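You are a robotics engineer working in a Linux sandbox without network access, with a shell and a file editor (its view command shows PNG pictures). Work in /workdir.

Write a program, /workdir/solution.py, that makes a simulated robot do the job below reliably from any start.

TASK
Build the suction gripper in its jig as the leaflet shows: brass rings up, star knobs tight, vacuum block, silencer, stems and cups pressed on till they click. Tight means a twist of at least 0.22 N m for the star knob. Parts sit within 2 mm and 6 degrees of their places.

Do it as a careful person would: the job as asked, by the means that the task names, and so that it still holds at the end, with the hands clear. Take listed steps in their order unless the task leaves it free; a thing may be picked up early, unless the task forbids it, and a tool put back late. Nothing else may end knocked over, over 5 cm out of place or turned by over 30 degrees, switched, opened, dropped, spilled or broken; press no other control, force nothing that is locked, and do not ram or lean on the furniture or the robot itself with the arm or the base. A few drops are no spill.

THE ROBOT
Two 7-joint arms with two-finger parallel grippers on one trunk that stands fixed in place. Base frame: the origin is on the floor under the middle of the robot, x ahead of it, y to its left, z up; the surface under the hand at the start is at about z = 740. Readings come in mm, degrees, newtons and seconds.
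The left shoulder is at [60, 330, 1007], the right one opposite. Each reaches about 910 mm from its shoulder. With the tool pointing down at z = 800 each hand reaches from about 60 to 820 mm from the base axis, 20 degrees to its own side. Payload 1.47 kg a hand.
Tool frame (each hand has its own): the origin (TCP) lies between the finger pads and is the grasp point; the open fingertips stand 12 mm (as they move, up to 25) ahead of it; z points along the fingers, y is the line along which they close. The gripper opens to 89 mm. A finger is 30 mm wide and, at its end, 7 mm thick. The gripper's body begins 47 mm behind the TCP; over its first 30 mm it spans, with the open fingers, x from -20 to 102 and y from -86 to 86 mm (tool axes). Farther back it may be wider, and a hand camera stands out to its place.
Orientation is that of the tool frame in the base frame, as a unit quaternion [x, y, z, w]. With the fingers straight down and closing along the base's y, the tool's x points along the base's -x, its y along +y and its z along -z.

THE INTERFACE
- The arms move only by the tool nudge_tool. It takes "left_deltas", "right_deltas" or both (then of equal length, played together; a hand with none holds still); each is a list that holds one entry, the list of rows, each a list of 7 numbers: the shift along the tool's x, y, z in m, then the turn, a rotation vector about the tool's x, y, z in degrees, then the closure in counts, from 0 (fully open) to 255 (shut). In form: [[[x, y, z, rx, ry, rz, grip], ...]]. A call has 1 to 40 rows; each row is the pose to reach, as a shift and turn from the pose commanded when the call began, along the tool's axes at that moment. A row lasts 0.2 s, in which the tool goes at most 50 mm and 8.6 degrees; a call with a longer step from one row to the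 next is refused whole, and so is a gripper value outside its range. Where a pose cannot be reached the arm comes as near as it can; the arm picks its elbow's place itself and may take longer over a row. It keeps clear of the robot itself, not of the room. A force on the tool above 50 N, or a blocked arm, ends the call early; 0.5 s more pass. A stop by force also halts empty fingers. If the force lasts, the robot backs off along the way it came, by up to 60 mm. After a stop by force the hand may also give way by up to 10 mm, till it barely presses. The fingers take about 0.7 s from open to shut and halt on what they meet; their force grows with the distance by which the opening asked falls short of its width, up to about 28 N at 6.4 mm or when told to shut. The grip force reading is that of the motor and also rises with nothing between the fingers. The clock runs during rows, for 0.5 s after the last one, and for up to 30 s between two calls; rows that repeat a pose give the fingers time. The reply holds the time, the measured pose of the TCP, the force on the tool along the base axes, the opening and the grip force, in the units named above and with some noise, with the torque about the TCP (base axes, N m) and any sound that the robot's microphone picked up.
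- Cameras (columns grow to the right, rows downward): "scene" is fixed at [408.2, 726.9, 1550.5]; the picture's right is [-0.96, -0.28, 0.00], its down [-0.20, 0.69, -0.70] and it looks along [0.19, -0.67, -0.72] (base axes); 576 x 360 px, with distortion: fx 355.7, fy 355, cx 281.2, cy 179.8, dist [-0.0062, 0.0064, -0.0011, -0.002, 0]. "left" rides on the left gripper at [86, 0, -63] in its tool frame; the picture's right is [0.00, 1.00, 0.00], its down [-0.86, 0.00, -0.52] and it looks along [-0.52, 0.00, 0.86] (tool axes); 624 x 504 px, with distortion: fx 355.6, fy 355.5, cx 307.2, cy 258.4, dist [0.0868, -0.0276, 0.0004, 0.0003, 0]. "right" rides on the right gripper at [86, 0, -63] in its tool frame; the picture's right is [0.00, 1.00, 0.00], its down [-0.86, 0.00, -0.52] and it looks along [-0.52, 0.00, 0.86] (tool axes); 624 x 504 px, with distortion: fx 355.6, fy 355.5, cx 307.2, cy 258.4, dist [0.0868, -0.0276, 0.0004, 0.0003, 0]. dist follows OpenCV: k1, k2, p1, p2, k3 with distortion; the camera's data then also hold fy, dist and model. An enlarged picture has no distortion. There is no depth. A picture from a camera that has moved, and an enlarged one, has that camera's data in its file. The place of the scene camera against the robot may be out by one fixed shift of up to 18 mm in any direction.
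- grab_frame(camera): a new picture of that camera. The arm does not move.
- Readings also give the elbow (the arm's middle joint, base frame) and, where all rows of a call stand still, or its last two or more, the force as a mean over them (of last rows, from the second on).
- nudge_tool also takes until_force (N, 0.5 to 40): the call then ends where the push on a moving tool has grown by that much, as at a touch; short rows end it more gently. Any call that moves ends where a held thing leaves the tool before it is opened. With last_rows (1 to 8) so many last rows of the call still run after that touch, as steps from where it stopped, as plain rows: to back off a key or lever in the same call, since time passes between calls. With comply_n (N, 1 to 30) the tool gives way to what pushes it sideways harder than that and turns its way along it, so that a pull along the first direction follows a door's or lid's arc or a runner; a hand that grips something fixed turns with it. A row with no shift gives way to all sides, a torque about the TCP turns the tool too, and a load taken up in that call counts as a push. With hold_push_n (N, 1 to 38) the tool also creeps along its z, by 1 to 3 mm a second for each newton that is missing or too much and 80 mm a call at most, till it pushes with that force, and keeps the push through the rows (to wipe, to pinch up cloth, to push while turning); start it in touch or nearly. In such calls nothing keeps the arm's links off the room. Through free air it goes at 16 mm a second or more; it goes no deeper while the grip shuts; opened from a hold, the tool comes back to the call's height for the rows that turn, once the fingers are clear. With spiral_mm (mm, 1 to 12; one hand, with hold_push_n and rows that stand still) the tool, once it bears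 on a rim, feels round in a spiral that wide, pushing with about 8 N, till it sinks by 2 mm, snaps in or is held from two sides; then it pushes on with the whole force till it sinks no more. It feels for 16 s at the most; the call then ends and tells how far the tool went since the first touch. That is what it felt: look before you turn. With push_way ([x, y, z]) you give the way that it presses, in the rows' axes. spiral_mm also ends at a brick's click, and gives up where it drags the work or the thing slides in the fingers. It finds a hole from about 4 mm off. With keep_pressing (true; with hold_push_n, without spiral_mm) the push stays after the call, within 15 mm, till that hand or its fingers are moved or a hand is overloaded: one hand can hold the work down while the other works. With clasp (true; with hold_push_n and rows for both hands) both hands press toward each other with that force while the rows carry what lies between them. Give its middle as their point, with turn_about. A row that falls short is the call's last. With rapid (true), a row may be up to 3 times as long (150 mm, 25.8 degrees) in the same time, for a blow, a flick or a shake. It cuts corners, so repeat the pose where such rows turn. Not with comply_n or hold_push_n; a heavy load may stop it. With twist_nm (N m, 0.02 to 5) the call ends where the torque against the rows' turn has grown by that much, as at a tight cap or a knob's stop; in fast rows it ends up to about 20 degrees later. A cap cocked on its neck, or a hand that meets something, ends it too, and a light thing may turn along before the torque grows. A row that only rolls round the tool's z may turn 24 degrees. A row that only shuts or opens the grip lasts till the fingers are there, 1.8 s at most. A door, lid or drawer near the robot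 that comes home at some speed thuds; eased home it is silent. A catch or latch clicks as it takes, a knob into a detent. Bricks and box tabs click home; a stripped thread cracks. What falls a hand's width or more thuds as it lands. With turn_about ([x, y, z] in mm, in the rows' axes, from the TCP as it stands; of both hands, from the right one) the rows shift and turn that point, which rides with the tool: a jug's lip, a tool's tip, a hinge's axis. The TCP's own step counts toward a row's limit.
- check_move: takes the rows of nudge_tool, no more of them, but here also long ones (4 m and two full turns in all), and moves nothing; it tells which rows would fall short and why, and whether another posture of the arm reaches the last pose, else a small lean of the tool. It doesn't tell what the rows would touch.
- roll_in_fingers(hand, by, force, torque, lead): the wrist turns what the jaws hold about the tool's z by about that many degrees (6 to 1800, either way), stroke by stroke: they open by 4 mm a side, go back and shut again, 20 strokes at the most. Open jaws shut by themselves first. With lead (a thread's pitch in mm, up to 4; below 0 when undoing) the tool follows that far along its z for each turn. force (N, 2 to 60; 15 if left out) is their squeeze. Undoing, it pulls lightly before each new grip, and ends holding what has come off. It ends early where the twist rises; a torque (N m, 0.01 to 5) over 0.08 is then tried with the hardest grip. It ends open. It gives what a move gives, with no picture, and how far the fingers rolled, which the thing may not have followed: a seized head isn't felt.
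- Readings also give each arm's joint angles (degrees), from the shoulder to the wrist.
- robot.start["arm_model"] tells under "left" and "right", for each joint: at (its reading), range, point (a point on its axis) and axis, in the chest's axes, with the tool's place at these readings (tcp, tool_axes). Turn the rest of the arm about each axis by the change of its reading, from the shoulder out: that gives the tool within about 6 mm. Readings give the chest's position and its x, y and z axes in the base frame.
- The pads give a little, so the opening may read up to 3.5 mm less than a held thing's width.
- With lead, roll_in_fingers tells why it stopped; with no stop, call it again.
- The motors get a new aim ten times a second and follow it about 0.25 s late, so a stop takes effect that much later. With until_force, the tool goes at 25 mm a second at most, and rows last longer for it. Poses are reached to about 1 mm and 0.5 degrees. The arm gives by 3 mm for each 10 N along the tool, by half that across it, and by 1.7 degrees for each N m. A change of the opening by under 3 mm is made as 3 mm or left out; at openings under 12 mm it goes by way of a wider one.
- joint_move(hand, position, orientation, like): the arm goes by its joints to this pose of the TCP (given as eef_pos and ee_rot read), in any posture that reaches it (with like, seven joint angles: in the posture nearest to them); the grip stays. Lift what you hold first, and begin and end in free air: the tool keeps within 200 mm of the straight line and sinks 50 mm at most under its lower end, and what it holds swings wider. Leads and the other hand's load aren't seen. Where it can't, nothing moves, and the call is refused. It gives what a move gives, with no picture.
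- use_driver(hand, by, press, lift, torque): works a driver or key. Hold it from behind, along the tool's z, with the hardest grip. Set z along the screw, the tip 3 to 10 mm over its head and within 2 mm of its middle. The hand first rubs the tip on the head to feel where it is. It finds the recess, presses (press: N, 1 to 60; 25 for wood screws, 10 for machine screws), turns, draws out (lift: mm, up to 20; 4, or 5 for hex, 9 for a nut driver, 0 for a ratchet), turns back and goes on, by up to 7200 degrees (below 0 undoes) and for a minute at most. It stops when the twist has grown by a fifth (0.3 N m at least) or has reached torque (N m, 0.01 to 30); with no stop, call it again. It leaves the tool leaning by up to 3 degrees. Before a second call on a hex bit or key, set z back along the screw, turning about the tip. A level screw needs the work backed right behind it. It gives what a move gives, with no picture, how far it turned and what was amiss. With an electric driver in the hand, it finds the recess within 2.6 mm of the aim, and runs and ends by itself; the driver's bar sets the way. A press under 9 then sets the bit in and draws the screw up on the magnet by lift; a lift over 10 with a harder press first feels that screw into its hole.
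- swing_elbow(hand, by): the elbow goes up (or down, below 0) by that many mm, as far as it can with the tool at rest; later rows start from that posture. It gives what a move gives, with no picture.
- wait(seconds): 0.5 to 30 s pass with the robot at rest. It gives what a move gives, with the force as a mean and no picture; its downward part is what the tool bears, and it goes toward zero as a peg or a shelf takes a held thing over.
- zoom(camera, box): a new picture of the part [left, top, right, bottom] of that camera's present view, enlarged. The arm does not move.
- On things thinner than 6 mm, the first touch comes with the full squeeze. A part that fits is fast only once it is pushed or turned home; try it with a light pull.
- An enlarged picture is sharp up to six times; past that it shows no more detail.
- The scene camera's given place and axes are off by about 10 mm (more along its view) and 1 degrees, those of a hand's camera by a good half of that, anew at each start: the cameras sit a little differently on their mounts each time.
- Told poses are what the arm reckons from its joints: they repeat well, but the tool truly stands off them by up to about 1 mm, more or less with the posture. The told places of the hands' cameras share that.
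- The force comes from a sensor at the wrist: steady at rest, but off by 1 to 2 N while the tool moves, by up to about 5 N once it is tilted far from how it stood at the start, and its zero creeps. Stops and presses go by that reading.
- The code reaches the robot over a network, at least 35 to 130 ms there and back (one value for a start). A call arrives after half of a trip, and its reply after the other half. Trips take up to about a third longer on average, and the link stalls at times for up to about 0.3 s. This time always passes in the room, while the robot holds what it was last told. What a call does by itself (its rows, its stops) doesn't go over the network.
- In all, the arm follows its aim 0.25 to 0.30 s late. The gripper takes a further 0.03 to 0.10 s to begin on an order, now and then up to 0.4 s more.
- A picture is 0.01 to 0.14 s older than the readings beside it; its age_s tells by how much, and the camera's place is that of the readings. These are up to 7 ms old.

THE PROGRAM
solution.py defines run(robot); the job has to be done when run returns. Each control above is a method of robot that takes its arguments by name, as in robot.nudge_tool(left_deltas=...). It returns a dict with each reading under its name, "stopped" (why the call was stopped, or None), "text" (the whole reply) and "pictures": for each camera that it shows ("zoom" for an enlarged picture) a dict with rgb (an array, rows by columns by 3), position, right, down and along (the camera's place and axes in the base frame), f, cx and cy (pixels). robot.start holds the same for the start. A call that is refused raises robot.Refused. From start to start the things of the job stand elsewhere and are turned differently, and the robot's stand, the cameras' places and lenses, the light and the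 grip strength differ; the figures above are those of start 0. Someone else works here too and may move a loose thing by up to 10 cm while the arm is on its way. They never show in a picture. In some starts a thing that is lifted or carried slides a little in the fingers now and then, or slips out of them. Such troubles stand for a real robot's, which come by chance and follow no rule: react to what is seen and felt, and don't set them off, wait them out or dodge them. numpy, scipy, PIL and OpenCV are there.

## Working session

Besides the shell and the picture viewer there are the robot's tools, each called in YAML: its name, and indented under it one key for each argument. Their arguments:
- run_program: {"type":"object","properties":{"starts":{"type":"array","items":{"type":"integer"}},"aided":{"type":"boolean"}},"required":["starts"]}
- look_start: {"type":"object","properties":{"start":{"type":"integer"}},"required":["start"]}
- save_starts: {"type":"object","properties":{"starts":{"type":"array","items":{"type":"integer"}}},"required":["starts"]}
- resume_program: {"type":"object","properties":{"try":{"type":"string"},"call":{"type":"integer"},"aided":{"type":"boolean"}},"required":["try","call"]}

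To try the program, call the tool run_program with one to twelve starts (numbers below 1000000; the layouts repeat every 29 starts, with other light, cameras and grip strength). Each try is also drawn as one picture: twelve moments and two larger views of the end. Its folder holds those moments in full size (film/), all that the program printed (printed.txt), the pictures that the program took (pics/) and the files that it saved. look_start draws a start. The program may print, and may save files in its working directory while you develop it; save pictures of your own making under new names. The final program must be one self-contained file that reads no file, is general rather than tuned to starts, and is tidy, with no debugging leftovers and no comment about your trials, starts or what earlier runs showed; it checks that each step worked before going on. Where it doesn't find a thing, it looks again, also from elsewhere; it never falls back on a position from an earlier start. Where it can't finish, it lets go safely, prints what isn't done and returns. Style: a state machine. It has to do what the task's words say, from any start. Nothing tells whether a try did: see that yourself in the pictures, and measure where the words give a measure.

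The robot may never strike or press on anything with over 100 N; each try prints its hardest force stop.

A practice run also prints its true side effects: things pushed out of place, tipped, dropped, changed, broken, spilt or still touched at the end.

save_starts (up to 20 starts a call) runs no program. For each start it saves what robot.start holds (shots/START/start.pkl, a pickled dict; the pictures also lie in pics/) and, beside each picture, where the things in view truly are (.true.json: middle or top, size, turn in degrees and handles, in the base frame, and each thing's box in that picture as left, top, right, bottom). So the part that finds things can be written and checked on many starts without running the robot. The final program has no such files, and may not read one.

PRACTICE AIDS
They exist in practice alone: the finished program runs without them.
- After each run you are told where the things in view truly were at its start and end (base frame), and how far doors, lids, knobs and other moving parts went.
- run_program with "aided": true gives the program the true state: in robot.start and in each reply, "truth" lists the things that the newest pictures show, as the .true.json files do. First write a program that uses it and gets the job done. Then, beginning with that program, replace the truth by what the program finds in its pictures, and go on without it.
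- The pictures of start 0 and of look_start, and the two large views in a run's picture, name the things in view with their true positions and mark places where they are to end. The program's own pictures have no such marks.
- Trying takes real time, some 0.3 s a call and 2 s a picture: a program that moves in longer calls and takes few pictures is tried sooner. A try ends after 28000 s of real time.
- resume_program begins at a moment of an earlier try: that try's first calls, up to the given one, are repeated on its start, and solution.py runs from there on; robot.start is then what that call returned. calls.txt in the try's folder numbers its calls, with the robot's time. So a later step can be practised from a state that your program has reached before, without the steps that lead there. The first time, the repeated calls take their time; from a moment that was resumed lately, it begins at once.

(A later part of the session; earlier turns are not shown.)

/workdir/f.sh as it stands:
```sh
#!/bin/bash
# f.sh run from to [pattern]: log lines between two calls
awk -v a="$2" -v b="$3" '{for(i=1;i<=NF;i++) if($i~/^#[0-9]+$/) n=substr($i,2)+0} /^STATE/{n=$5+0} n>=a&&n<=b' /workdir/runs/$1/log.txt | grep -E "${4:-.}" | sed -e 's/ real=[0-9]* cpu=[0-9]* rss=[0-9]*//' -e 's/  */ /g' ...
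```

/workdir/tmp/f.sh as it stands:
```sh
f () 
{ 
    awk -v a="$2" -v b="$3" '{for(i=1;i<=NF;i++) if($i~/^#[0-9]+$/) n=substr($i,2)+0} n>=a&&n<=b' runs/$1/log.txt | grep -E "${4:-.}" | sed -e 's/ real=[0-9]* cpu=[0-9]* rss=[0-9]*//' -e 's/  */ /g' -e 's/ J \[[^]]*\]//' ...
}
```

```bash
cd /workdir && ./f.sh 024_start9 0 400 "STATE (pick|search|recover)|FOUND" | head -40; ls runs/024_start9 | grep -E "choose|search" | head -60 | tr '\n' ' '; cat tmp/sim.py; cat tmp/dev.py
```

```text
 FOUND {} jig:0.92 beam:0.78 knob:0.89 knob:0.83 lock:0.98 cup:0.78 cup:0.78 cup:0.72 cup:0.69 arm:0.79 arm:0.76 stem:0.81 stem:0.79 stem:0.77 stem:0.75 ncer:0.82 rack:4.73 bin:1.35 flet:2.7
STATE search t=50.1 call 42 
 FOUND {} jig:0.92 beam:0.78 knob:0.89 knob:0.83 lock:0.98 cup:0.78 cup:0.78 cup:0.72 cup:0.69 arm:0.79 arm:0.76 stem:0.81 stem:0.79 stem:0.77 stem:0.75 ncer:0.82 rack:4.73 bin:1.35 flet:2.7
STATE pick t=50.1 call 42 main beam l at [367. 201. 769.] q 0.78 tilt 0 w 25/37 sw 0 cost 0.0 least 1.0 -> seat [520. -1. 754.] tilt 0 op 37 sw 0 cost 0.1
STATE pick t=108.8 call 62 cross arm l at [662. 48. 746.] q 0.79 tilt 0 w 25/37 sw 0 cost 0.0 least 1.0 -> seat [520. -86. 790.] tilt 0 op 37 sw 0 cost 1.0
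STATE pick t=146.2 call 82 cross arm l at [473. 329. 746.] q 0.76 tilt 0 w 25/37 sw 0 cost 0.0 least 1.0 -> seat [520. 85. 790.] tilt 0 op 37 sw 0 cost 1.0
STATE pick t=182.1 call 102 star knob l at [597. 285. 751.] q 0.89 tilt 0 w 38/50 sw 0 cost 0.0 least 1.0 -> seat [520. -86. 809.] tilt 0 op 50 sw 0 cost 0.0
STATE pick t=385.4 call 136 star knob l at [683. 330. 751.] q 0.83 tilt 0 w 38/50 sw 0 cost 0.0 least 1.0 -> seat [519. 84. 809.] tilt 0 op 50 sw 0 cost 0.0
STATE pick t=590.4 call 169 vacuum block r at [ 392. -214. 752.] q 0.98 tilt 0 w 26/38 sw 0 cost 0.1 least 1.0 -> seat [520. -1. 791.] tilt 0 op 38 sw 0 cost 0.1
STATE pick t=644.5 call 211 silencer r at [ 538. -244. 748.] q 0.82 tilt 0 w 16/28 sw 0 cost 1.6 least 1.0 -> seat [520. -2. 806.] tilt 90 op 28 sw 20 cost 0.2
STATE pick t=702.9 call 254 cup stem r at [ 368. -381. 749.] q 0.75 tilt 0 w 16/28 sw -15 cost 2.6 least 1.0 -> seat [590. -85. 792.] tilt 92 op 28 sw 0 cost 0.0
STATE pick t=766.5 call 296 cup stem l at [ 329. -310. 749.] q 0.75 tilt 0 w 18/30 sw 0 cost 1.0 least 1.0 -> seat [590. 84. 792.] tilt 92 op 30 sw 0 cost 1.4
STATE pick t=830.6 call 337 cup stem r at [ 530. -395. 749.] q 0.79 tilt 0 w 18/30 sw 0 cost 0.8 least 1.0 -> seat [449. -87. 792.] tilt 92 op 30 sw 0 cost 1.3
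STATE search t=890.4 call 378 
 FOUND {} stem:0.92 stem:0.91 stem:0.92 ncer:0.85 lock:0.98 knob:0.97 knob:0.99 arm:0.93 arm:0.91 beam:0.96 jig:0.92 cup:1.00 cup:0.78 cup:0.72 cup:0.69 stem:0.88 rack:4.73 bin:1.35 flet:2.7
STATE search t=895.0 call 382 
 FOUND {} stem:0.92 stem:0.91 stem:0.92 ncer:0.85 lock:0.98 knob:0.97 knob:0.99 arm:0.93 arm:0.91 beam:0.96 jig:0.92 cup:1.00 cup:0.78 cup:0.72 cup:0.69 stem:0.88 rack:4.73 bin:1.35 flet:2.7
STATE search t=895.0 call 385 
 FOUND {} stem:0.92 stem:0.91 stem:0.92 ncer:0.85 lock:0.98 knob:0.97 knob:0.99 arm:0.93 arm:0.91 beam:0.96 jig:0.92 cup:1.00 cup:0.78 cup:0.72 cup:0.69 stem:0.89 rack:4.73 bin:1.35 flet:2.7
STATE search t=895.0 call 388 
 FOUND {} stem:0.92 stem:0.91 stem:0.92 ncer:0.85 lock:0.98 knob:0.97 knob:0.99 arm:0.93 arm:0.91 beam:0.96 jig:0.92 cup:1.00 cup:0.78 cup:0.72 cup:0.69 stem:0.88 rack:4.73 bin:1.35 flet:2.7
STATE search t=895.0 call 391 
 FOUND {} stem:0.92 stem:0.91 stem:0.92 ncer:0.85 lock:0.98 knob:0.97 knob:0.99 arm:0.93 arm:0.91 beam:0.96 jig:0.92 cup:1.00 cup:0.78 cup:0.72 cup:0.69 stem:0.88 rack:4.73 bin:1.35 flet:2.7
STATE search t=895.0 call 394 
 FOUND {} stem:0.92 stem:0.91 stem:0.92 ncer:0.85 lock:0.98 knob:0.97 knob:0.99 arm:0.93 arm:0.91 beam:0.96 jig:0.92 cup:1.00 cup:0.78 cup:0.72 cup:0.69 stem:0.89 rack:4.73 bin:1.35 flet:2.7
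STATE search t=895.0 call 397 
 FOUND {} stem:0.92 stem:0.91 stem:0.92 ncer:0.85 lock:0.98 knob:0.97 knob:0.99 arm:0.93 arm:0.91 beam:0.96 jig:0.92 cup:1.00 cup:0.78 cup:0.72 cup:0.69 stem:0.89 rack:4.73 bin:1.35 flet:2.7
STATE search t=895.0 call 400 
 FOUND {} stem:0.92 stem:0.91 stem:0.92 ncer:0.85 lock:0.98 knob:0.97 knob:0.99 arm:0.93 arm:0.91 beam:0.96 jig:0.92 cup:1.00 cup:0.78 cup:0.72 cup:0.69 stem:0.89 rack:4.73 bin:1.35 flet:2.7
s0042_choose.pkl s0042_search.pkl s0062_choose.pkl s0082_choose.pkl s0102_choose.pkl s0136_choose.pkl s0169_choose.pkl s0211_choose.pkl s0254_choose.pkl s0296_choose.pkl s0337_choose.pkl s0378_choose.pkl s0378_search.pkl s0382_choose.pkl s0382_search.pkl s0385_choose.pkl s0385_search.pkl s0388_choose.pkl s0388_search.pkl s0391_choose.pkl s0391_search.pkl s0394_choose.pkl s0394_search.pkl s0397_choose.pkl s0397_search.pkl s0400_choose.pkl s0400_search.pkl s0403_choose.pkl s0403_search.pkl s0406_choose.pkl s0406_search.pkl s0409_choose.pkl s0409_search.pkl s0412_choose.pkl s0412_search.pkl s0415_choose.pkl s0415_search.pkl s0418_choose.pkl s0418_search.pkl s0421_choose.pkl s0421_search.pkl s0424_choose.pkl s0424_search.pkl s0427_choose.pkl s0427_search.pkl s0430_choose.pkl s0430_search.pkl s0433_choose.pkl s0433_search.pkl s0436_choose.pkl s0436_search.pkl s0439_choose.pkl s0439_search.pkl s0442_choose.pkl s0442_search.pkl s0445_choose.pkl s0445_search.pkl s0448_choose.pkl s0448_search.pkl s0451_choose.pkl # offline: plan the whole job on a stored bench
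exec(open('/workdir/tmp/dev.py').read())
K={k.name:k for k in (BEAM,ARM,KNOB,BLOCK,SILENCER,STEM,CUP,JIG,RACK,BIN,LEAFLET)}
class FH:
    def __init__(s,side):
        s.side=side; s.parked=True; s.held=None; s.opening=88
        s.pose=overhead(380,450*np.sign(SHOULDER[side][1])); s.joints=solve_arm(side,s.pose)[0][0]
def loadbench(f):
    d=pickle.load(open(f,'rb')); B=Bench(); mat=None
    if isinstance(d,dict): mat=d['mat']; d=d['things']
    for n,p,q in d:
        t=Thing(K[n],p,q)
        if t.kind is JIG: B.jig=t
        elif t.kind in PARTS: B.loose.append(t)
        else: B.fixtures.append(t)
    B.mat=B.jig.pose[:2,3]+np.array([[-230,-500],[170,500]]) if mat is None else mat
    return B
def desc(c):
    t,l=c.take,c.leave; o=inv(t.pose)@c.part.pose
    return f"{c.part.kind.name:12s} {c.hand.side[0]} at {c.part.centre[:2].round()} tilt {angle_between(t.pose[:3,2],-UP):.0f} w {t.span:.0f}/{t.opening:.0f} sw {t.swivel} cost {t.cost:.1f} -> {'seat' if c.seat else 'SPOT'} {l.target[:2,3].round()} tilt {angle_between(l.pose[:3,2],-UP):.0f} hd {heading(l.pose[:3,2]+l.pose[:3,0]):.0f} op {l.opening:.0f} sw {l.swivel} cost {l.cost:.1f}"
def simulate(B,verbose=True,routes=True):
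    H=[FH('right'),FH('left')]; P=Planner(B,H); n=0; T0=time.time(); notes=[]
    def go(h,pose,sw):
        if not routes: return ''
        for o in H:
            if o is not h and not o.parked:
                o.pose=overhead(380,450*np.sign(SHOULDER[o.side][1])); q=solve_arm(o.side,o.pose)[0][0]
                try: P.route(o,q)
                except Setback: notes.append('noroute-park')
                o.joints=q; o.parked=True
        q=solve_arm(h.side,pose,sw)[0][0]
        try: r=len(P.route(h,q))
        except Setback: r='X'; notes.append('noroute')
        h.joints=q; h.pose=pose; h.parked=False
        return str(r)
    def at(h,pose,sw): h.pose=pose; h.joints=solve_arm(h.side,pose,sw)[0][0]
    while n<30:
        seat=next((s for s in B.seats if not s.done),None)
        if seat is None: break
        n+=1; t0=time.time()
        if not any(p.kind is seat.kind for p in B.loose): notes.append('missing '+seat.kind.name); seat.done=True; continue
        c=(seat.kind is ARM and P.clearing()) or P.next_carry(seat)
        if not c: notes.append('NOPLAN '+seat.kind.name); seat.done=True; continue
        t1=time.time(); h=c.hand
        r=go(h,c.take.before,c.take.swivel); B.loose.remove(c.part); at(h,c.take.after,c.take.swivel)
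        h.opening=c.take.width; h.held=Held(c.part.kind,inv(c.take.pose)@c.part.pose,1)
        r+=go(h,c.leave.before,c.leave.swivel); h.held=None; h.opening=c.leave.opening
        extra=''
        if c.seat:
            seat.part=Thing(seat.kind,B.place_of(seat)); seat.done=True
            st,h2=P.from_above(apply(seat.part.pose,seat.kind.top*UP),seat.kind.work_opening,seat.part)
            if st is None: notes.append('noabove')
            else: r+=go(h2,st.before,st.swivel); extra=f' above {h2.side[0]} {st.cost:.1f}'
        else: B.loose.append(Thing(c.part.kind,c.leave.target)); notes.append('T:'+c.part.kind.name)
        if c.take.least<0: notes.append('tight:'+c.part.kind.name)
        if c.cost>7: notes.append(f'{c.part.kind.name}:{c.cost:.0f}')
        if verbose: print(f'  {t1-t0:4.1f}+{time.time()-t1:3.1f}s',desc(c),'legs',r,extra,flush=True)
    return n,round(time.time()-T0),notes
if __name__=='__main__':
    for a in sys.argv[1:]:
        print(a,simulate(loadbench(a),len(sys.argv)==2),flush=True)
import sys,glob,pickle,json,time,os
from PIL import Image
for _f in sorted(glob.glob('/workdir/src/[a-z]_*.py')):
    exec(compile(open(_f).read(),_f,'exec'))
np.set_printoptions(suppress=True,precision=2,linewidth=200)
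def loadview(f,cams):
    r=pickle.load(open(f,'rb')); p=list(r['pictures'].values())[0]
    r.setdefault('side','right'); v=View(p,cams[r['side']],r['tool'][2]); v.r=r; v.name=os.path.basename(f)[:-4]; v.side=r['side']
    if 'dist' in p: v.camera.learn_colour(v.rgb)
    return v
def startviews(s,cams):
    d=pickle.load(open(f'/workdir/shots/{s}/start.pkl','rb')); out=[]
    for c in ('left','right'):
        v=View(d['pictures'][c],cams[c],d[c+'_opening']); v.camera.learn_colour(v.rgb); v.side=c; v.name='start'+c; out.append(v)
    return out
def draw(v,things,sc=1,im=None):
    im=cv2.resize(v.rgb if im is None else im,None,fx=sc,fy=sc,interpolation=cv2.INTER_LINEAR)
    for t in things:
        P,Tn,_=visible_edges(v,t,[o for o in things if o is not t])
        if len(P)<3: continue
        M=inv(v.pose)@t.pose
        tol=max(1.0, 0.5*v.focal[0]/np.linalg.norm(apply(M,t.shape.centre)))
        _,_,off,w=match_edges(v,M,P,Tn,tol)
        for (a,b),o,k in zip((v.pixels(apply(M,P))+.5)*sc-.5,off,w):
            im[int(round(b)),int(round(a))]=(0,255,0) if abs(o)<tol and k>0 else (255,0,255)
    return im
PAL={MAT:(0,110,0),DARK:(40,40,90),GREY:(170,170,170),CREAM:(255,255,180),YELLOW:(255,255,0),ORANGE:(255,130,0),RED:(255,0,0),BLUE:(0,80,255)}
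def classes(v,dist=400):
    L=v.level(dist,1.2); im=np.zeros((*L.colours.shape,3),np.uint8)
    for b,c in PAL.items(): im[(L.colours&b)>0]=c
    im[~L.valid]=(90,0,90); return im
def save(ims,cols,f='/workdir/tmp/m.png',sc=1):
    H=max(i.shape[0] for i in ims);W=max(i.shape[1] for i in ims)
    o=np.zeros((H*((len(ims)+cols-1)//cols),W*cols,3),np.uint8)
    for k,i in enumerate(ims): o[k//cols*H:k//cols*H+i.shape[0],k%cols*W:k%cols*W+i.shape[1]]=i
    if sc!=1: o=cv2.resize(o,None,fx=sc,fy=sc,interpolation=cv2.INTER_AREA)
    Image.fromarray(o).save(f)
def truth(s):
    T={}
    for c in ('scene','left','right'):
        for t in json.load(open(f'/workdir/shots/{s}/pics/000_{c}.true.json'))['things']: T[(t['name'],tuple(t['centre']))]=t
    return list(T.values())
def loadv(f,cams):
    r=pickle.load(open(f,'rb')); p=dict(r['pic']); p['rgb']=cv2.imdecode(r['enc'],1)
    v=View(p,cams[r['side']],r['opening']); v.r=r; v.name=os.path.basename(f)[:-4]; v.side=r['side']
    if 'dist' in p: v.camera.learn_colour(v.rgb)
    return v
def loadrun(d,idx=None):
    cams={'left':Camera(),'right':Camera()}
    fs=sorted(glob.glob(d+'/v*.pkl'))
    if idx is not None: fs=[fs[i] for i in idx]
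    return cams,[loadv(f,cams) for f in fs]
def survey(s):
    cams,V=loadrun(f'/workdir/runs/015_start{s}')
    c=pickle.load(open(f'/workdir/tmp/cal{s}.pkl','rb'))
    for k in c: cams[k].correction=c[k][0]
    return cams,V,Thing(JIG,c['right'][1])
def survey2(s,run='016'):
    cams,V=loadrun(f'/workdir/runs/{run}_start{s}',range(28)); f=f'/workdir/tmp/cal{run}_{s}.pkl'
    if not os.path.exists(f):
        anyw=lambda P:(P[:,0]>200)&(P[:,0]<1000)&(abs(P[:,1])<700)
        jig=max((t for v in V[:2] for t in search(JIG,UPRIGHT,[v],[],anyw,tries=2)),key=lambda t:t.quality); out={}
        for side,vs in (('right',V[2:7]),('left',V[15:20])):
            j=calibrate(cams[side],vs,jig); out[side]=(cams[side].correction,j.pose)
        pickle.dump(out,open(f,'wb'))
    c=pickle.load(open(f,'rb'))
    for k in c: cams[k].correction=c[k][0]
    return cams,V,Thing(JIG,c['right'][1])
KINDS={k.name:k for k in (JIG,RACK,BIN,LEAFLET,*PARTS)}
def lv(run,i):
    "one saved view with its camera state"
    f=f'/workdir/runs/{run}/v{i:03d}.pkl'; r=pickle.load(open(f,'rb')); c=Camera(); c.correction=r['corr']; c.mat=r['mat']
    p=dict(r['pic']); p['rgb']=cv2.imdecode(r['enc'],1); v=View(p,c,r['opening']); v.r=r; v.side=r['side']; v.name=f'{run}/{i}'
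    return v
def benchof(d):
    B=Bench(); B.mat=d['mat']
    for n,p,q in d['things']:
        t=Thing(KINDS[n],p.copy(),q)
        if t.kind is JIG: B.jig=t
        elif t.kind in PARTS: B.loose.append(t)
        else: B.fixtures.append(t)
    for s,(p,f,dn) in zip(B.seats,d['seats']):
        s.part=None if p is None else Thing(s.kind,p.copy()); s.fastened,s.done=f,dn
    return B
def heldof(v):
    h=v.r['held']
    return [] if not h else [Thing(KINDS[h[0]],v.tool@h[1])]
def crop(v,things,target,size,out=620,dots=True):
    "magnified crop round a point, with the things' edges"
    c=v.pixels(apply(inv(v.pose),target)); d=np.linalg.norm(v.eye-target); h=size/2*v.focal[0]/d; sc=out/(2*h)
    M=np.array([[sc,0,out/2-sc*c[0]],[0,sc,out/2-sc*c[1]]])
    im=cv2.warpAffine(v.rgb,M,(out,out),flags=cv2.INTER_CUBIC); im=(255*(im/255.)**0.7).astype(np.uint8)
    for t in things if dots else []:
        P,Tn,_=visible_edges(v,t,[o for o in things if o is not t])
        for a,b in v.pixels(apply(inv(v.pose)@t.pose,P))@M[:,:2].T+M[:,2]:
            cv2.circle(im,(int(round(a)),int(round(b))),1,(0,255,0),-1)
    return im
```

```bash
cd /workdir && ./f.sh 024_start12 495 570 | head -120
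```

```text
 1025.1 #495 l bear_down [687.2 16.4 879.2] err [ 0.7 -0.1 1.8] F [ 2.9 -0.7 20.5] op 10.5 
 1026.3 #496 l bear_down [686.8 16.8 879.7] err [0.8 0.1 3.6] F [ 3.8 -1.4 22.4] op 10.5 
 1027.5 #497 l bear_down [686.7 16.8 879.6] err [ 0.6 -0. 1.7] F [ 3.6 -1.2 23.6] op 10.5 
 1028.7 #498 l bear_down [686.5 16.8 879.6] err [ 1. -0.1 3.1] F [ 3.9 -1.5 25.6] op 10.5 
 1029.9 #499 l bear_down [686.3 16.7 879.6] err [ 0.7 -0.1 1.8] F [ 4.8 -0.8 27.6] op 10.9 
 1031.1 #500 l bear_down [686.2 16.4 879.5] err [ 1.2 -0.6 3. ] F [ 4.3 -0.4 29.6] op 10.9 
 1032.3 #501 l bear_down [686. 16.5 879.5] err [ 0.9 -0.1 1.8] F [ 5.7 -1.2 29.9] op 10.9 
 1034.0 #502 l bear_down [685.9 16.6 882. ] err [ 1.4 -0.1 5.6] F [-0.2 -0.4 1.2] op 10.5: the arm was blocked (hand on something outside)
 1034.8 #503 l bear_down [686.8 16.4 881.3] err [ 0.1 -0.1 -2.5] F [-0.8 -0.3 1.9] op 10.1 
 BEAR limit 42.0 peak 31 calls 21 clicked False
 1036.0 #504 l press [687.1 16.6 888.3] err [ 0.3 0.2 -1. ] F [ 0.2 -0.6 -1.4] op 10.5 
 1037.2 #505 l fasten [688.9 16.1 921.3] err [ 0.3 0.3 -0.3] F [ 0.2 -0.7 -1.1] op 10.1 
STATE inspect t=1037.2 call 505 
 1038.3 #506 l move_fingers [688.9 16.1 921.2] err [ 0.2 0.3 -0.4] F [ 0.1 -0.8 -1.1] op 10.1 
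 view 120 left 
 view 121 left zoom
 DRIFT [-0.19, 0.09, 0.28, -0.23, -0.0, -0.59] q 0.70 beam [-0.7 -0. 0. 0. -0. 0.4]
 SEATED q 0.89 truth d [-1.5 0.1 -0.5] tilt 0
 MISFIT suction cup [0.6 1.5 0. 0. ]
STATE fasten t=1038.3 call 508 
 1040.8 #509 l press [687.7 15.4 884.6] err [-0.5 0.1 -0.2] F [-0.2 -0.5 -0.9] op 10.5 
 1042.4 #510 l press [688.3 15.3 881.8] err [0.1 0. 7. ] F [-0.4 -0.5 0.9] op 10.1: TOUCH
 1043.6 #511 l bear_down [688.2 15.5 881.6] err [ 0.4 -0. 1.6] F [ 0.2 -0.7 1.9] op 10.1 
 1044.8 #512 l bear_down [688.1 15.6 881.3] err [ 0.6 -0.1 2.7] F [-0.2 -0.6 3.2] op 10.1 
 1046.0 #513 l bear_down [687.9 15.7 880.8] err [ 0.2 -0.1 1.3] F [ 0. -0.7 4.6] op 10.1 
 1047.2 #514 l bear_down [687.6 15.8 880.5] err [ 0.3 -0.2 2.5] F [ 0.1 -0.7 6.7] op 10.1 
 1048.4 #515 l bear_down [687.4 15.9 880.5] err [ 0.2 -0.1 1.8] F [ 0.3 -0.6 7.6] op 10.1 
 1049.6 #516 l bear_down [687.5 15.9 880.3] err [ 0.6 -0.3 2.9] F [-0.2 -0.2 9.7] op 10.1 
 1050.8 #517 l bear_down [687.6 15.8 880.2] err [ 0.6 -0.4 1.7] F [-1.4 0.4 11.8] op 10.1 
 1052.2 #518 l bear_down [687.4 15.8 880. ] err [ 1.1 -0.7 2.9] F [-0.8 0. 14.3] op 10.1 
 1053.4 #519 l bear_down [687. 16. 880.1] err [ 0.5 -0.1 1.9] F [ 0.5 -0.5 14.8] op 10.1 
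 1054.6 #520 l bear_down [686.7 16.1 880. ] err [ 0.8 -0.2 3.1] F [ 1.2 -1.1 16.2] op 10.1 
 1055.8 #521 l bear_down [686.7 16. 879.9] err [ 0.7 -0.2 1.7] F [ 0.9 -1. 17.4] op 10.1 
 1057.0 #522 l bear_down [686.5 16. 879.8] err [ 1.1 -0.3 3. ] F [ 1.6 -0.5 18.8] op 10.1 
 1058.2 #523 l bear_down [686.1 16. 879.6] err [ 0.4 -0.2 1.6] F [ 2.7 -1.1 20.5] op 10.1 
 1059.4 #524 l bear_down [685.9 16.1 879.6] err [ 0.8 -0.2 3. ] F [ 3.6 -1.2 22.8] op 10.5 
 1060.6 #525 l bear_down [685.8 16.1 879.6] err [ 0.6 -0.1 1.8] F [ 3. -1.1 23.7] op 10.5 
 1061.8 #526 l bear_down [685.6 16.1 879.6] err [ 1.1 -0.2 3.1] F [ 3.4 -1.2 25.6] op 10.5 
 1063.2 #527 l bear_down [685.6 16.2 879.8] err [0.9 0. 2. ] F [ 5. -2. 27.2] op 10.5 
 1064.4 #528 l bear_down [685.5 16.1 879.8] err [ 1.3 -0. 3.3] F [ 4.9 -1. 28.2] op 10.9 
 1065.6 #529 l bear_down [685.3 16.1 879.8] err [ 0.6 -0.1 1.8] F [ 5.4 -1.4 29.7] op 10.9 
 1066.8 #530 l bear_down [685.1 16.2 879.8] err [ 1.1 -0. 3.1] F [ 5.9 -1.3 31.4] op 10.9 
 1068.5 #531 l bear_down [685. 16.5 881.5] err [0.8 0.2 3.5] F [0. 0. 3.1] op 10.5: the arm was blocked (hand on something outside)
 1069.5 #532 l bear_down [686.8 16. 882.3] err [ 0.1 -0.4 -2.8] F [-0.8 -0.5 -0.5] op 10.5 
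 BEAR limit 42.0 peak 32 calls 22 clicked False
 1070.7 #533 l press [687.3 15.7 890.8] err [ 0.5 -0.3 0.5] F [ 0.2 -0.7 -1.2] op 10.1 
 1071.9 #534 l fasten [688.2 15.5 921.9] err [0. 0.2 0.1] F [ 0.1 -0.8 -0.8] op 10.1 
STATE inspect t=1071.9 call 534 
 1073.0 #535 l move_fingers [688.3 15.5 922. ] err [0.1 0.2 0.2] F [-0.1 -0.8 -1. ] op 10.1 
 view 122 left 
 view 123 left zoom
 DRIFT [-0.4, 0.51, 0.6, -0.2, 0.02, -0.68] q 0.63 beam [-0.7 0. 0. 0. -0. 0.3]
 SEATED q 0.91 truth d [-1.4 0.3 -0.5] tilt 0
 MISFIT suction cup [0.6 1.5 0. 0. ]
STATE fasten t=1073.0 call 537 
 1075.4 #538 l press [687.3 15.6 884.8] err [-0.5 0.2 -0.3] F [-0.1 -0.7 -1.1] op 10.5 
 1077.1 #539 l press [688.6 15.2 881.9] err [ 0.8 -0.2 6.8] F [-0.5 -0.8 0.2] op 10.5: TOUCH
 1078.3 #540 l bear_down [687.8 15.2 881.7] err [-0.3 -0.2 1.6] F [ 0.1 -0.8 1.9] op 10.5 
 1079.5 #541 l bear_down [687.8 15.3 881.4] err [ 0.2 -0.3 2.7] F [ 0.5 -1.1 3.3] op 10.5 
 1080.7 #542 l bear_down [687.9 15.3 881.3] err [ 0.4 -0.1 1.7] F [ 0.1 -0.7 4.8] op 10.5 
 1081.9 #543 l bear_down [687.7 15.8 880.9] err [0.5 0.2 2.7] F [ 1.1 -1.5 6.3] op 10.5 
 1083.1 #544 l bear_down [687.7 15.8 880.8] err [ 0.2 -0.1 1.7] F [ 0.6 -0.9 8.6] op 10.5 
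 1084.3 #545 l bear_down [687.8 15.8 880.7] err [ 0.6 -0.2 3. ] F [ 0.2 -0.7 9.9] op 10.5 
 1085.5 #546 l bear_down [687.6 15.8 880.6] err [ 0.3 -0.2 1.7] F [ 0.5 -0.6 11.7] op 10.5 
 1086.7 #547 l bear_down [687.8 15.8 880.4] err [ 0.9 -0.4 2.9] F [-0.1 -0.4 13.9] op 10.5 
 1087.9 #548 l bear_down [687.4 15.5 880.4] err [ 0.4 -0.6 1.8] F [ 0.8 -0.8 15. ] op 10.5 
 1089.2 #549 l bear_down [687.2 15.6 880.3] err [ 0.8 -0.5 3.1] F [ 1.5 -1.2 16.7] op 10.5 
 1090.4 #550 l bear_down [687.2 15.6 880.2] err [ 0.7 -0.1 1.7] F [ 0.6 -0.6 18.9] op 10.5 
 1091.6 #551 l bear_down [687. 15.7 880.1] err [ 1.4 -0.2 3. ] F [ 1.6 -1.2 19.5] op 10.5 
 1092.8 #552 l bear_down [686.8 15.8 879.8] err [ 0.7 -0. 1.5] F [ 3.1 -1.1 20.8] op 10.5 
 1094.0 #553 l bear_down [686.6 15.8 879.8] err [ 1. -0.2 2.9] F [ 4. -1.5 22.8] op 10.5 
 1095.2 #554 l bear_down [686.5 15.8 879.8] err [ 0.5 -0.1 1.8] F [ 3.9 -1.3 23.8] op 10.5 
 1096.4 #555 l bear_down [686.3 15.8 879.8] err [ 0.9 -0.2 3.1] F [ 4.2 -1.6 25.9] op 10.5 
 1097.7 #556 l bear_down [686.2 15.8 880.1] err [ 0.7 -0. 2.1] F [ 4.9 -1.9 27.6] op 10.5 
 1098.9 #557 l bear_down [686. 15.9 880.1] err [1.2 0.1 3.4] F [ 6.2 -2.3 29. ] op 10.5 
 1100.0 #558 l bear_down [685.8 15.8 880.1] err [ 0.5 -0. 1.8] F [ 6.2 -1.6 30. ] op 10.9 
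 1101.3 #559 l bear_down [685.6 16. 880. ] err [0.9 0.2 3. ] F [ 6.5 -1.8 31.8] op 10.9 
 1103.0 #560 l bear_down [686.1 15.9 881.6] err [ 1.3 -0.1 3.4] F [ 0.1 -0.1 2.4] op 10.5: the arm was blocked (hand on something outside)
 1104.0 #561 l bear_down [686.8 15.5 882.6] err [-0.8 -0.3 -2.6] F [-0.4 -0.6 -0.2] op 10.5 
 BEAR limit 42.0 peak 33 calls 22 clicked False
 1105.2 #562 l press [687.5 15.6 891.4] err [0.7 0.1 0.8] F [ 0. -0.8 -0.9] op 10.5 
 1106.4 #563 l fasten [688.1 15.4 922. ] err [ 0.3 0. -0.1] F [-0.1 -0.8 -0.5] op 10.5 
STATE inspect t=1106.4 call 563 
 1107.4 #564 l move_fingers [688.2 15.6 922.3] err [0.3 0.2 0.2] F [-0.1 -0.6 -0.8] op 10.5 
 view 124 left 
 view 125 left zoom
 DRIFT [-0.19, 0.6, 0.24, -0.22, -0.01, -0.58] q 0.67 beam [-0.7 0. 0. 0. -0. 0.2]
 SEATED q 0.88 truth d [-1.2 0.3 -0.5] tilt 0
 MISFIT suction cup [0.6 1.5 0. 0. ]
STATE fasten t=1107.4 call 566 
STATE finish t=1107.4 call 566 
 1111.5 #567 l drive [ 338.8 449.7 1051.1] err [-0.2 -0.3 -0.5] F [ 0.4 -0.7 -0.2] op 10.5 
```

```bash
cd /workdir && grep -h "BEAR limit 42" runs/02[24]_*/log.txt | awk '{print $5,$7,$9}' | sort -n | tail -30 | tr '\n' ';'; echo; grep -c "blocked" runs/02[24]_*/log.txt; cat tmp/exp.py; ./f.sh 024_start16 378 425 | head -40
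```

```text
26 12 True;26 12 True;26 15 True;26 15 True;27 13 True;27 13 True;27 13 True;27 14 True;28 10 True;28 12 True;28 14 True;28 16 True;28 17 True;29 12 True;29 14 True;29 16 True;30 13 True;30 13 True;30 14 True;30 16 True;30 17 True;31 17 True;31 21 False;32 17 True;32 22 False;32 22 False;33 22 False;34 13 True;34 19 True;34 19 True;
runs/022_start0/log.txt:0
runs/022_start19/log.txt:0
runs/022_start2/log.txt:0
runs/022_start3/log.txt:0
runs/022_start4/log.txt:0
runs/022_start5/log.txt:0
runs/022_start7/log.txt:0
runs/024_start11/log.txt:0
runs/024_start12/log.txt:4
runs/024_start16/log.txt:0
runs/024_start17/log.txt:0
runs/024_start6/log.txt:0
runs/024_start8/log.txt:0
runs/024_start9/log.txt:0
def run(robot):
    Hand.view_of=lambda s,p:None
    robot.start['pictures']={'left':0,'right':0}
    h=Hand(_Robot(robot),'right'); h.aim_fingers(18)
    top=h.aim.copy(); top[:3,3]=(539.3,-35.3,878.5)
    for opening,limit in ((10,42),(10,42),(18,30),(0,30)):
        log('=== opening',opening)
        h.move_fingers(opening); h.glide(raised(top,5),80); u=h.force
        h.glide(raised(top,-5),10,until_force=3)
        h.bear_down(u,limit,14,np.array([-0.36,0]))
        h.ease(u); h.glide(raised(top,25),40)
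 921.8 #378 l pick [ 325.8 -335. 820.8] err [-0.2 0.1 -1.3] F [ 0.2 0.4 -0.8] op 17.6 
STATE insert t=921.8 call 378 
 924.2 #379 l drive [ 417.5 -179.8 784.3] err [ -14.5 2.4 -100.5] F [ 0.9 1.2 -1.1] op 17.6 stopped (left hand): the force on the tool passed its limit at 62 N (the readings are from after t
SETBACK Setback('the arm did not get through')
STATE recover t=924.2 call 379 Setback('the arm did not get through')
 925.9 #380 l recover [ 416.1 -182.2 825.2] err [-1.4 -2.4 0.9] F [ 1.1 2.3 -0.9] op 17.6 
STATE set_down t=925.9 call 380 
 928.6 #381 l drive [ 343.6 -118. 823.5] err [-0.3 -0. 0.4] F [ 0. 0.9 -0.2] op 17.6 
 930.1 #382 l set_down [ 343.8 -118.3 783.1] err [-0.1 -0.3 -0. ] F [0.1 0.4 0.1] op 17.6 
 932.3 #383 l set_down [ 344.5 -118.7 767.9] err [ 0.6 -0.7 2.8] F [0.1 0.4 0.8] op 17.6: TOUCH
 933.6 #384 l move_fingers [ 344.5 -118.7 767.9] err [0. 0. 0.] F [0.3 0.2 0.4] op 33.3 
 935.0 #385 l let_go [ 344.1 -118. 822.8] err [-0.4 0.7 -0.1] F [0.4 0.7 0.2] op 33.3 
STATE choose t=935.0 call 385 
STATE pick t=935.0 call 385 cup stem r at [ 342. -118. 749.] q 0.00 tilt 0 w 18/30 sw 0 cost 0.9 least 1.0 -> seat [ 449. -187. 792.] tilt 92 op 30 sw 40 cost 1.8
 939.3 #386 l drive [ 338.8 449.9 1051.2] err [-0.2 -0.1 -0.4] F [ 0.3 0.7 -0.8] op 33.3 
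 941.7 #387 r drive [ 343.8 -117.8 835.8] err [-0.7 0.2 -0.7] F [-0.1 0.5 0.3] op 0.0 
 943.0 #388 r move_fingers [ 344.9 -118.3 835.9] err [ 0.5 -0.3 -0.4] F [0. 0.4 0.1] op 30.1 
 view 100 right 
 view 101 right zoom
 CONFIRM suction cup q 0.87 moved 3.7 truth d [ 2. -0.4 -0.1] tilt 0 | suction cup q 0.75 moved 2.9 truth d [ 2.1 0.9 -0. ] tilt 0 | cup stem q 0.80 moved 2.0 truth d [2.9 0.6 0.5] tilt 92
 945.5 #391 r pick [ 343. -117.4 821.4] err [ 0.4 0.2 -0.1] F [0. 0.5 0. ] op 30.1 
 948.6 #392 r pick [ 342.5 -117.6 767.1] err [-0.1 -0. 0.6] F [0. 0.5 0.1] op 30.1 
 949.9 #393 r move_fingers [ 342.3 -117.8 766.8] err [-0.3 -0.2 0.2] F [0.1 0.6 0.2] op 17.6 
 951.6 #394 r pick [ 342.2 -117.4 822.2] err [-0.3 0.2 0.5] F [ 0.1 0.4 -0.4] op 17.6 
STATE insert t=951.6 call 394 
 953.7 #395 r drive [ 343.4 -116.9 971.8] err [-0.2 0. -0.3] F [ 0.1 0.6 -0.4] op 17.6 
 959.6 #396 r drive [ 451. -205.5 1033.7] err [ 0.5 -0.6 0. ] F [-1.1 0.2 0.2] op 17.6 
 961.2 #397 r drive [ 449.4 -204.5 884.8] err [-0. 0.4 0. ] F [-1. -0.3 0.4] op 17.6 
 962.7 #398 r insert [ 449.5 -204.9 849.8] err [ 0.1 -0. -0.5] F [-1. -0.2 0.3] op 17.6 
 view 102 right 
 view 103 right zoom
 HELD cup stem shift [-0.4 0.1 -0.1] turn [ 0. -0. -0.4] q 0.92 truth d [0.4 1.2 2.9] tilt 0
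 DRIFT [-0.69, 0.6, -1.18, 0.26, -0.12, 0.2] q 0.89 beam [ 0.1 0.2 0. 0. -0. -0. ]
 964.8 #401 r sinks_in [ 448.7 -204. 829.4] err [-0.6 -0.1 -0.2] F [-0.9 0.2 0.4] op 17.6 
 967.1 #402 r sinks_in [ 449.4 -203.8 816.1] err [0.1 0.1 1. ] F [-1.4 -0.7 3.3] op 17.6 
 SINK cup stem True h -0.5 [0.1 0.1]
 968.4 #403 r move_fingers [ 448.4 -203.1 816.1] err [-0.9 0.8 0.8] F [-2.8 -0.1 3.9] op 30.1 
 969.9 #404 r let_go [ 449.4 -204.2 869.9] err [ 0.3 -0.5 -0.6] F [-0.9 0.1 0.2] op 30.4 
STATE inspect t=969.9 call 404 
 971.6 #405 r drive [ 451.1 -203. 1018.4] err [ 0.2 0.4 -0.2] F [-1.3 -0.3 0.3] op 30.4 
```

```bash
cd /workdir && ./f.sh 024_start11 205 420 "STATE|SETBACK|HELD|SINK|MISFIT|SEATED|CONFIRM|FOUND" | head -120
```

```text
 SINK star knob False [ 1.2 -0.3]
 SINK star knob False [ 0.3 -0.2]
 SINK star knob False [-1.3 -0.7]
 SINK star knob True h 1.5 [-0.8 -0.5]
STATE inspect t=461.5 call 217 
 SEATED q 0.46 truth d [-5.8 1. -5.5] tilt 6
 MISFIT star knob [11.4 7.1 15.2 0. ]
STATE choose t=464.1 call 221 
STATE pick t=464.1 call 221 star knob l at [513. 32. 819.] q 0.46 tilt 2 w 38/50 sw 0 cost 0.0 least 1.0 -> seat [520. 37. 809.] tilt 15 op 50 sw 0 cost 0.0
 CONFIRM star knob q 0.79 moved 4.5 truth d [-4. -3.1 -5.1] tilt 6
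STATE choose t=467.5 call 225 
STATE pick t=467.5 call 225 star knob l at [511. 36. 819.] q 0.79 tilt 6 w 38/50 sw 0 cost 0.0 least 1.0 -> seat [520. 37. 809.] tilt 6 op 50 sw 0 cost 0.0
 CONFIRM star knob q 0.83 moved 2.5 truth d [-4.1 -0.7 -5.7] tilt 6
STATE insert t=477.7 call 233 
 HELD star knob shift [-4.3 0.1 5.8] turn [ 0.3 -3.5 0.1] q 0.99 truth d [ 0.1 -1.6 -0.4] tilt 3
 HELD star knob shift [-0. 0.1 0. ] turn [0.1 0. 0.1] q 0.99 truth d [-0.4 -1.8 0. ] tilt 0
 SINK star knob True h -0.2 [0.1 0.1]
STATE inspect t=487.6 call 244 
 SEATED q 0.99 truth d [ 1.3 -1.5 0. ] tilt 0
 MISFIT star knob [0.2 7.3 0. 0. ]
STATE fasten t=490.4 call 248 
STATE inspect t=666.9 call 258 
 SEATED q 0.97 truth d [ 0.3 -1.3 0.3] tilt 0
 MISFIT star knob [0.3 0. 0. 0. ]
STATE choose t=669.2 call 262 
STATE pick t=669.2 call 262 vacuum block l at [390. 25. 752.] q 0.80 tilt 0 w 26/38 sw 0 cost 0.0 least 1.0 -> seat [521. -48. 791.] tilt 0 op 38 sw 0 cost 0.1
 CONFIRM vacuum block q 0.99 moved 0.4 truth d [-1.8 -1.8 0.1] tilt 0
STATE insert t=683.1 call 271 
 HELD vacuum block shift [ 0.3 -0.2 -0.7] turn [-0. 0.1 0. ] q 0.98 truth d [-0.9 -1.8 -0.6] tilt 1
 SINK vacuum block True h 0.2 [ 0.2 -0.1]
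STATE inspect t=694.5 call 280 
 SEATED q 0.92 truth d [ 0.5 -1.3 0. ] tilt 0
 MISFIT vacuum block [0.4 1. 0. 0.5]
STATE fasten t=697.6 call 284 
STATE inspect t=719.5 call 300 
 SEATED q 0.91 truth d [-0.5 -1.4 0. ] tilt 0
 MISFIT vacuum block [ 0.3 -0. 0. 0.1]
STATE choose t=720.5 call 303 
STATE pick t=720.5 call 303 silencer r at [ 665. -390. 748.] q 0.77 tilt 0 w 16/28 sw 0 cost 0.5 least 1.0 -> seat [521. -49. 806.] tilt 90 op 28 sw 40 cost 0.4
 CONFIRM silencer q 0.88 moved 1.4 truth d [-2.1 -1.5 0.1] tilt 90
STATE insert t=737.0 call 312 
 HELD silencer shift [ 0.5 0.3 -0.4] turn [-0. 0.5 -0.3] q 0.93 truth d [-0.9 -0.7 1.7] tilt 0
 SINK silencer True h 0.5 [0.1 0.2]
STATE inspect t=751.7 call 322 
 SEATED q 0.85 truth d [ 0.2 -0.9 0.5] tilt 0
 MISFIT silencer [0.3 1.5 0. 0. ]
STATE fasten t=760.0 call 329 
STATE inspect t=783.6 call 346 
 SEATED q 0.83 truth d [-0.5 -0.6 -0. ] tilt 0
 MISFIT silencer [0.4 0. 0. 0. ]
STATE choose t=784.7 call 349 
STATE pick t=784.7 call 349 cup stem r at [ 509. -203. 749.] q 0.78 tilt 0 w 16/28 sw 0 cost 2.0 least 1.0 -> seat [ 591. -133. 792.] tilt 92 op 28 sw 0 cost 0.0
 CONFIRM suction cup q 0.99 moved 1.5 truth d [-2.2 -1.8 -0.1] tilt 0 | cup stem q 0.84 moved 2.1 truth d [-1.4 -1.7 0.5] tilt 92
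STATE insert t=802.7 call 358 
 HELD cup stem shift [-0.3 0.1 0.4] turn [-0. 0.1 0.4] q 0.95 truth d [-1.6 -1.6 1.3] tilt 1
 SINK cup stem True h -0.9 [-0.2 0.1]
STATE inspect t=821.1 call 370 
 SEATED q 0.94 truth d [-0.7 -1.2 -0.5] tilt 0
 MISFIT cup stem [0.4 1.5 0. 0. ]
STATE fasten t=828.3 call 376 
STATE inspect t=846.3 call 389 
 SEATED q 0.93 truth d [-0.4 -1. 0. ] tilt 0
 MISFIT cup stem [ 0.5 -0. 0. 0. ]
STATE choose t=847.3 call 392 
STATE pick t=847.3 call 392 cup stem l at [639. -59. 749.] q 0.81 tilt 0 w 18/30 sw 0 cost 1.7 least 1.0 -> seat [591. 37. 792.] tilt 92 op 30 sw 0 cost 1.4
 CONFIRM cup stem q 0.82 moved 1.5 truth d [-0.1 -2.7 0.4] tilt 92
SETBACK Dropped('a part slipped out of the fingers')
STATE recover t=868.9 call 401 Dropped('a part slipped out of the fingers')
STATE search t=871.7 call 403 
 CONFIRM 
 FOUND {} stem:0.93 ncer:0.83 lock:0.91 knob:0.97 knob:0.96 arm:0.96 arm:0.86 beam:0.92 jig:0.77 cup:0.99 cup:0.74 cup:0.74 cup:0.73 stem:0.76 stem:0.74 stem:0.78 rack:4.52 bin:1.29 flet:2.8
STATE choose t=874.5 call 407 
STATE pick t=874.5 call 407 cup stem r at [673. -73. 749.] q 0.78 tilt 10 w 16/28 sw 0 cost 3.2 least 1.0 -> seat [591. 37. 792.] tilt 82 op 28 sw 0 cost 0.8
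 CONFIRM cup stem q 0.85 moved 3.3 truth d [-2.8 -1.3 0.5] tilt 92
STATE insert t=897.6 call 416 
 HELD cup stem shift [-3.7 0.2 3.1] turn [-0.1 7.7 -0.3] q 0.78 truth d [ 1. -4.1 1.9] tilt 1
```

```bash
cd /workdir && grep -E "#37[5-9] |#380 " runs/024_start16/log.txt | cut -c1-420; ./f.sh 024_start16 365 378 "STATE"; ./f.sh 024_start11 140 205 "STATE|SETBACK|HELD|SINK|MISFIT|SEATED|CONFIRM|FOUND|view" | head -50
```

```text
    915.2 #375 l pick [ 325.9 -334.7  821.7] err [-0.1  0.2  0.2] F [0.4 0.5 0.3] op 30.1 J [ 68  66   0  38   0  76 154] 
    918.5 #376 l pick [ 326.5 -335.2  767.7] err [ 0.5 -0.3  1.2] F [0.5 1.4 3. ] op 30.1 J [ 68  69   0  42   0  69 153] 
    920.1 #377 l move_fingers [ 325.7 -335.5  768.1] err [-0.4 -0.5  1.3] F [-0.5  2.2  3.9] op 17.6 J [ 68  69   0  42   0  69 153] 
    921.8 #378 l pick [ 325.8 -335.   820.8] err [-0.2  0.1 -1.3] F [ 0.2  0.4 -0.8] op 17.6 J [ 68  66  -1  40   0  75 153] 
    924.2 #379 l drive [ 417.5 -179.8  784.3] err [ -14.5    2.4 -100.5] F [ 0.9  1.2 -1.1] op 17.6 J [ 56  59  19  61 -45  86 134] stopped (left hand): the force on the tool passed its limit at 62 N (the readings are from after the stop); the commanded pose is now the measured one
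    925.9 #380 l recover [ 416.1 -182.2  825.2] err [-1.4 -2.4  0.9] F [ 1.1  2.3 -0.9] op 17.6 J [ 56  56  19  60 -44  89 132] 
STATE inspect t=904.4 call 367 
STATE choose t=905.6 call 370 
STATE pick t=905.6 call 370 cup stem l at [ 323. -336. 749.] q 0.86 tilt 0 w 18/30 sw 0 cost 2.4 least 1.0 -> seat [ 449. -187. 792.] tilt 92 op 30 sw 20 cost 1.6
STATE insert t=921.8 call 378 
 view 56 left 
 view 57 left zoom
 CONFIRM star knob q 0.95 moved 0.9 truth d [ 0.7 -1.5 0.3] tilt 0
STATE insert t=391.9 call 146 
 view 58 left 
 view 59 left zoom
 HELD star knob shift [ 0.1 -0. -0. ] turn [0. 4.5 0. ] q 0.64 truth d [-8.9 -1.6 -8. ] tilt 3
 view 60 left 
 view 61 left zoom
 HELD star knob shift [-0.1 -0.1 0.1] turn [0. 1.7 0. ] q 0.63 truth d [-8.7 -2.2 -7.2] tilt 2
 SINK star knob False [ 0.9 -0.3]
 view 62 left 
 view 63 left zoom
 HELD star knob shift [ 0.1 0.1 -0. ] turn [0.1 1. 0.2] q 0.60 truth d [-9.5 -1.5 -6.8] tilt 3
 SINK star knob False [ 1.1 -0. ]
 SINK star knob False [-0.1 -0.6]
 SINK star knob False [ 0.3 -0.7]
 SINK star knob False [0.7 0.1]
 SINK star knob False [0.7 0. ]
 SINK star knob False [0.2 0.6]
 SINK star knob False [-0.2 0.1]
 SINK star knob False [ 0.4 -0.7]
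 SINK star knob False [-0.2 -0.5]
 view 64 left 
 view 65 left zoom
 HELD star knob shift [-0. 0. 0.1] turn [-0.1 0.7 0.4] q 0.60 truth d [-9.7 -2.3 -6.6] tilt 3
 SINK star knob False [ 0.4 -0.2]
 SINK star knob False [ 0.3 -0.5]
 SINK star knob False [ 0.3 -0.7]
 SINK star knob False [ 0.4 -0.2]
 SINK star knob False [0.1 0.2]
```

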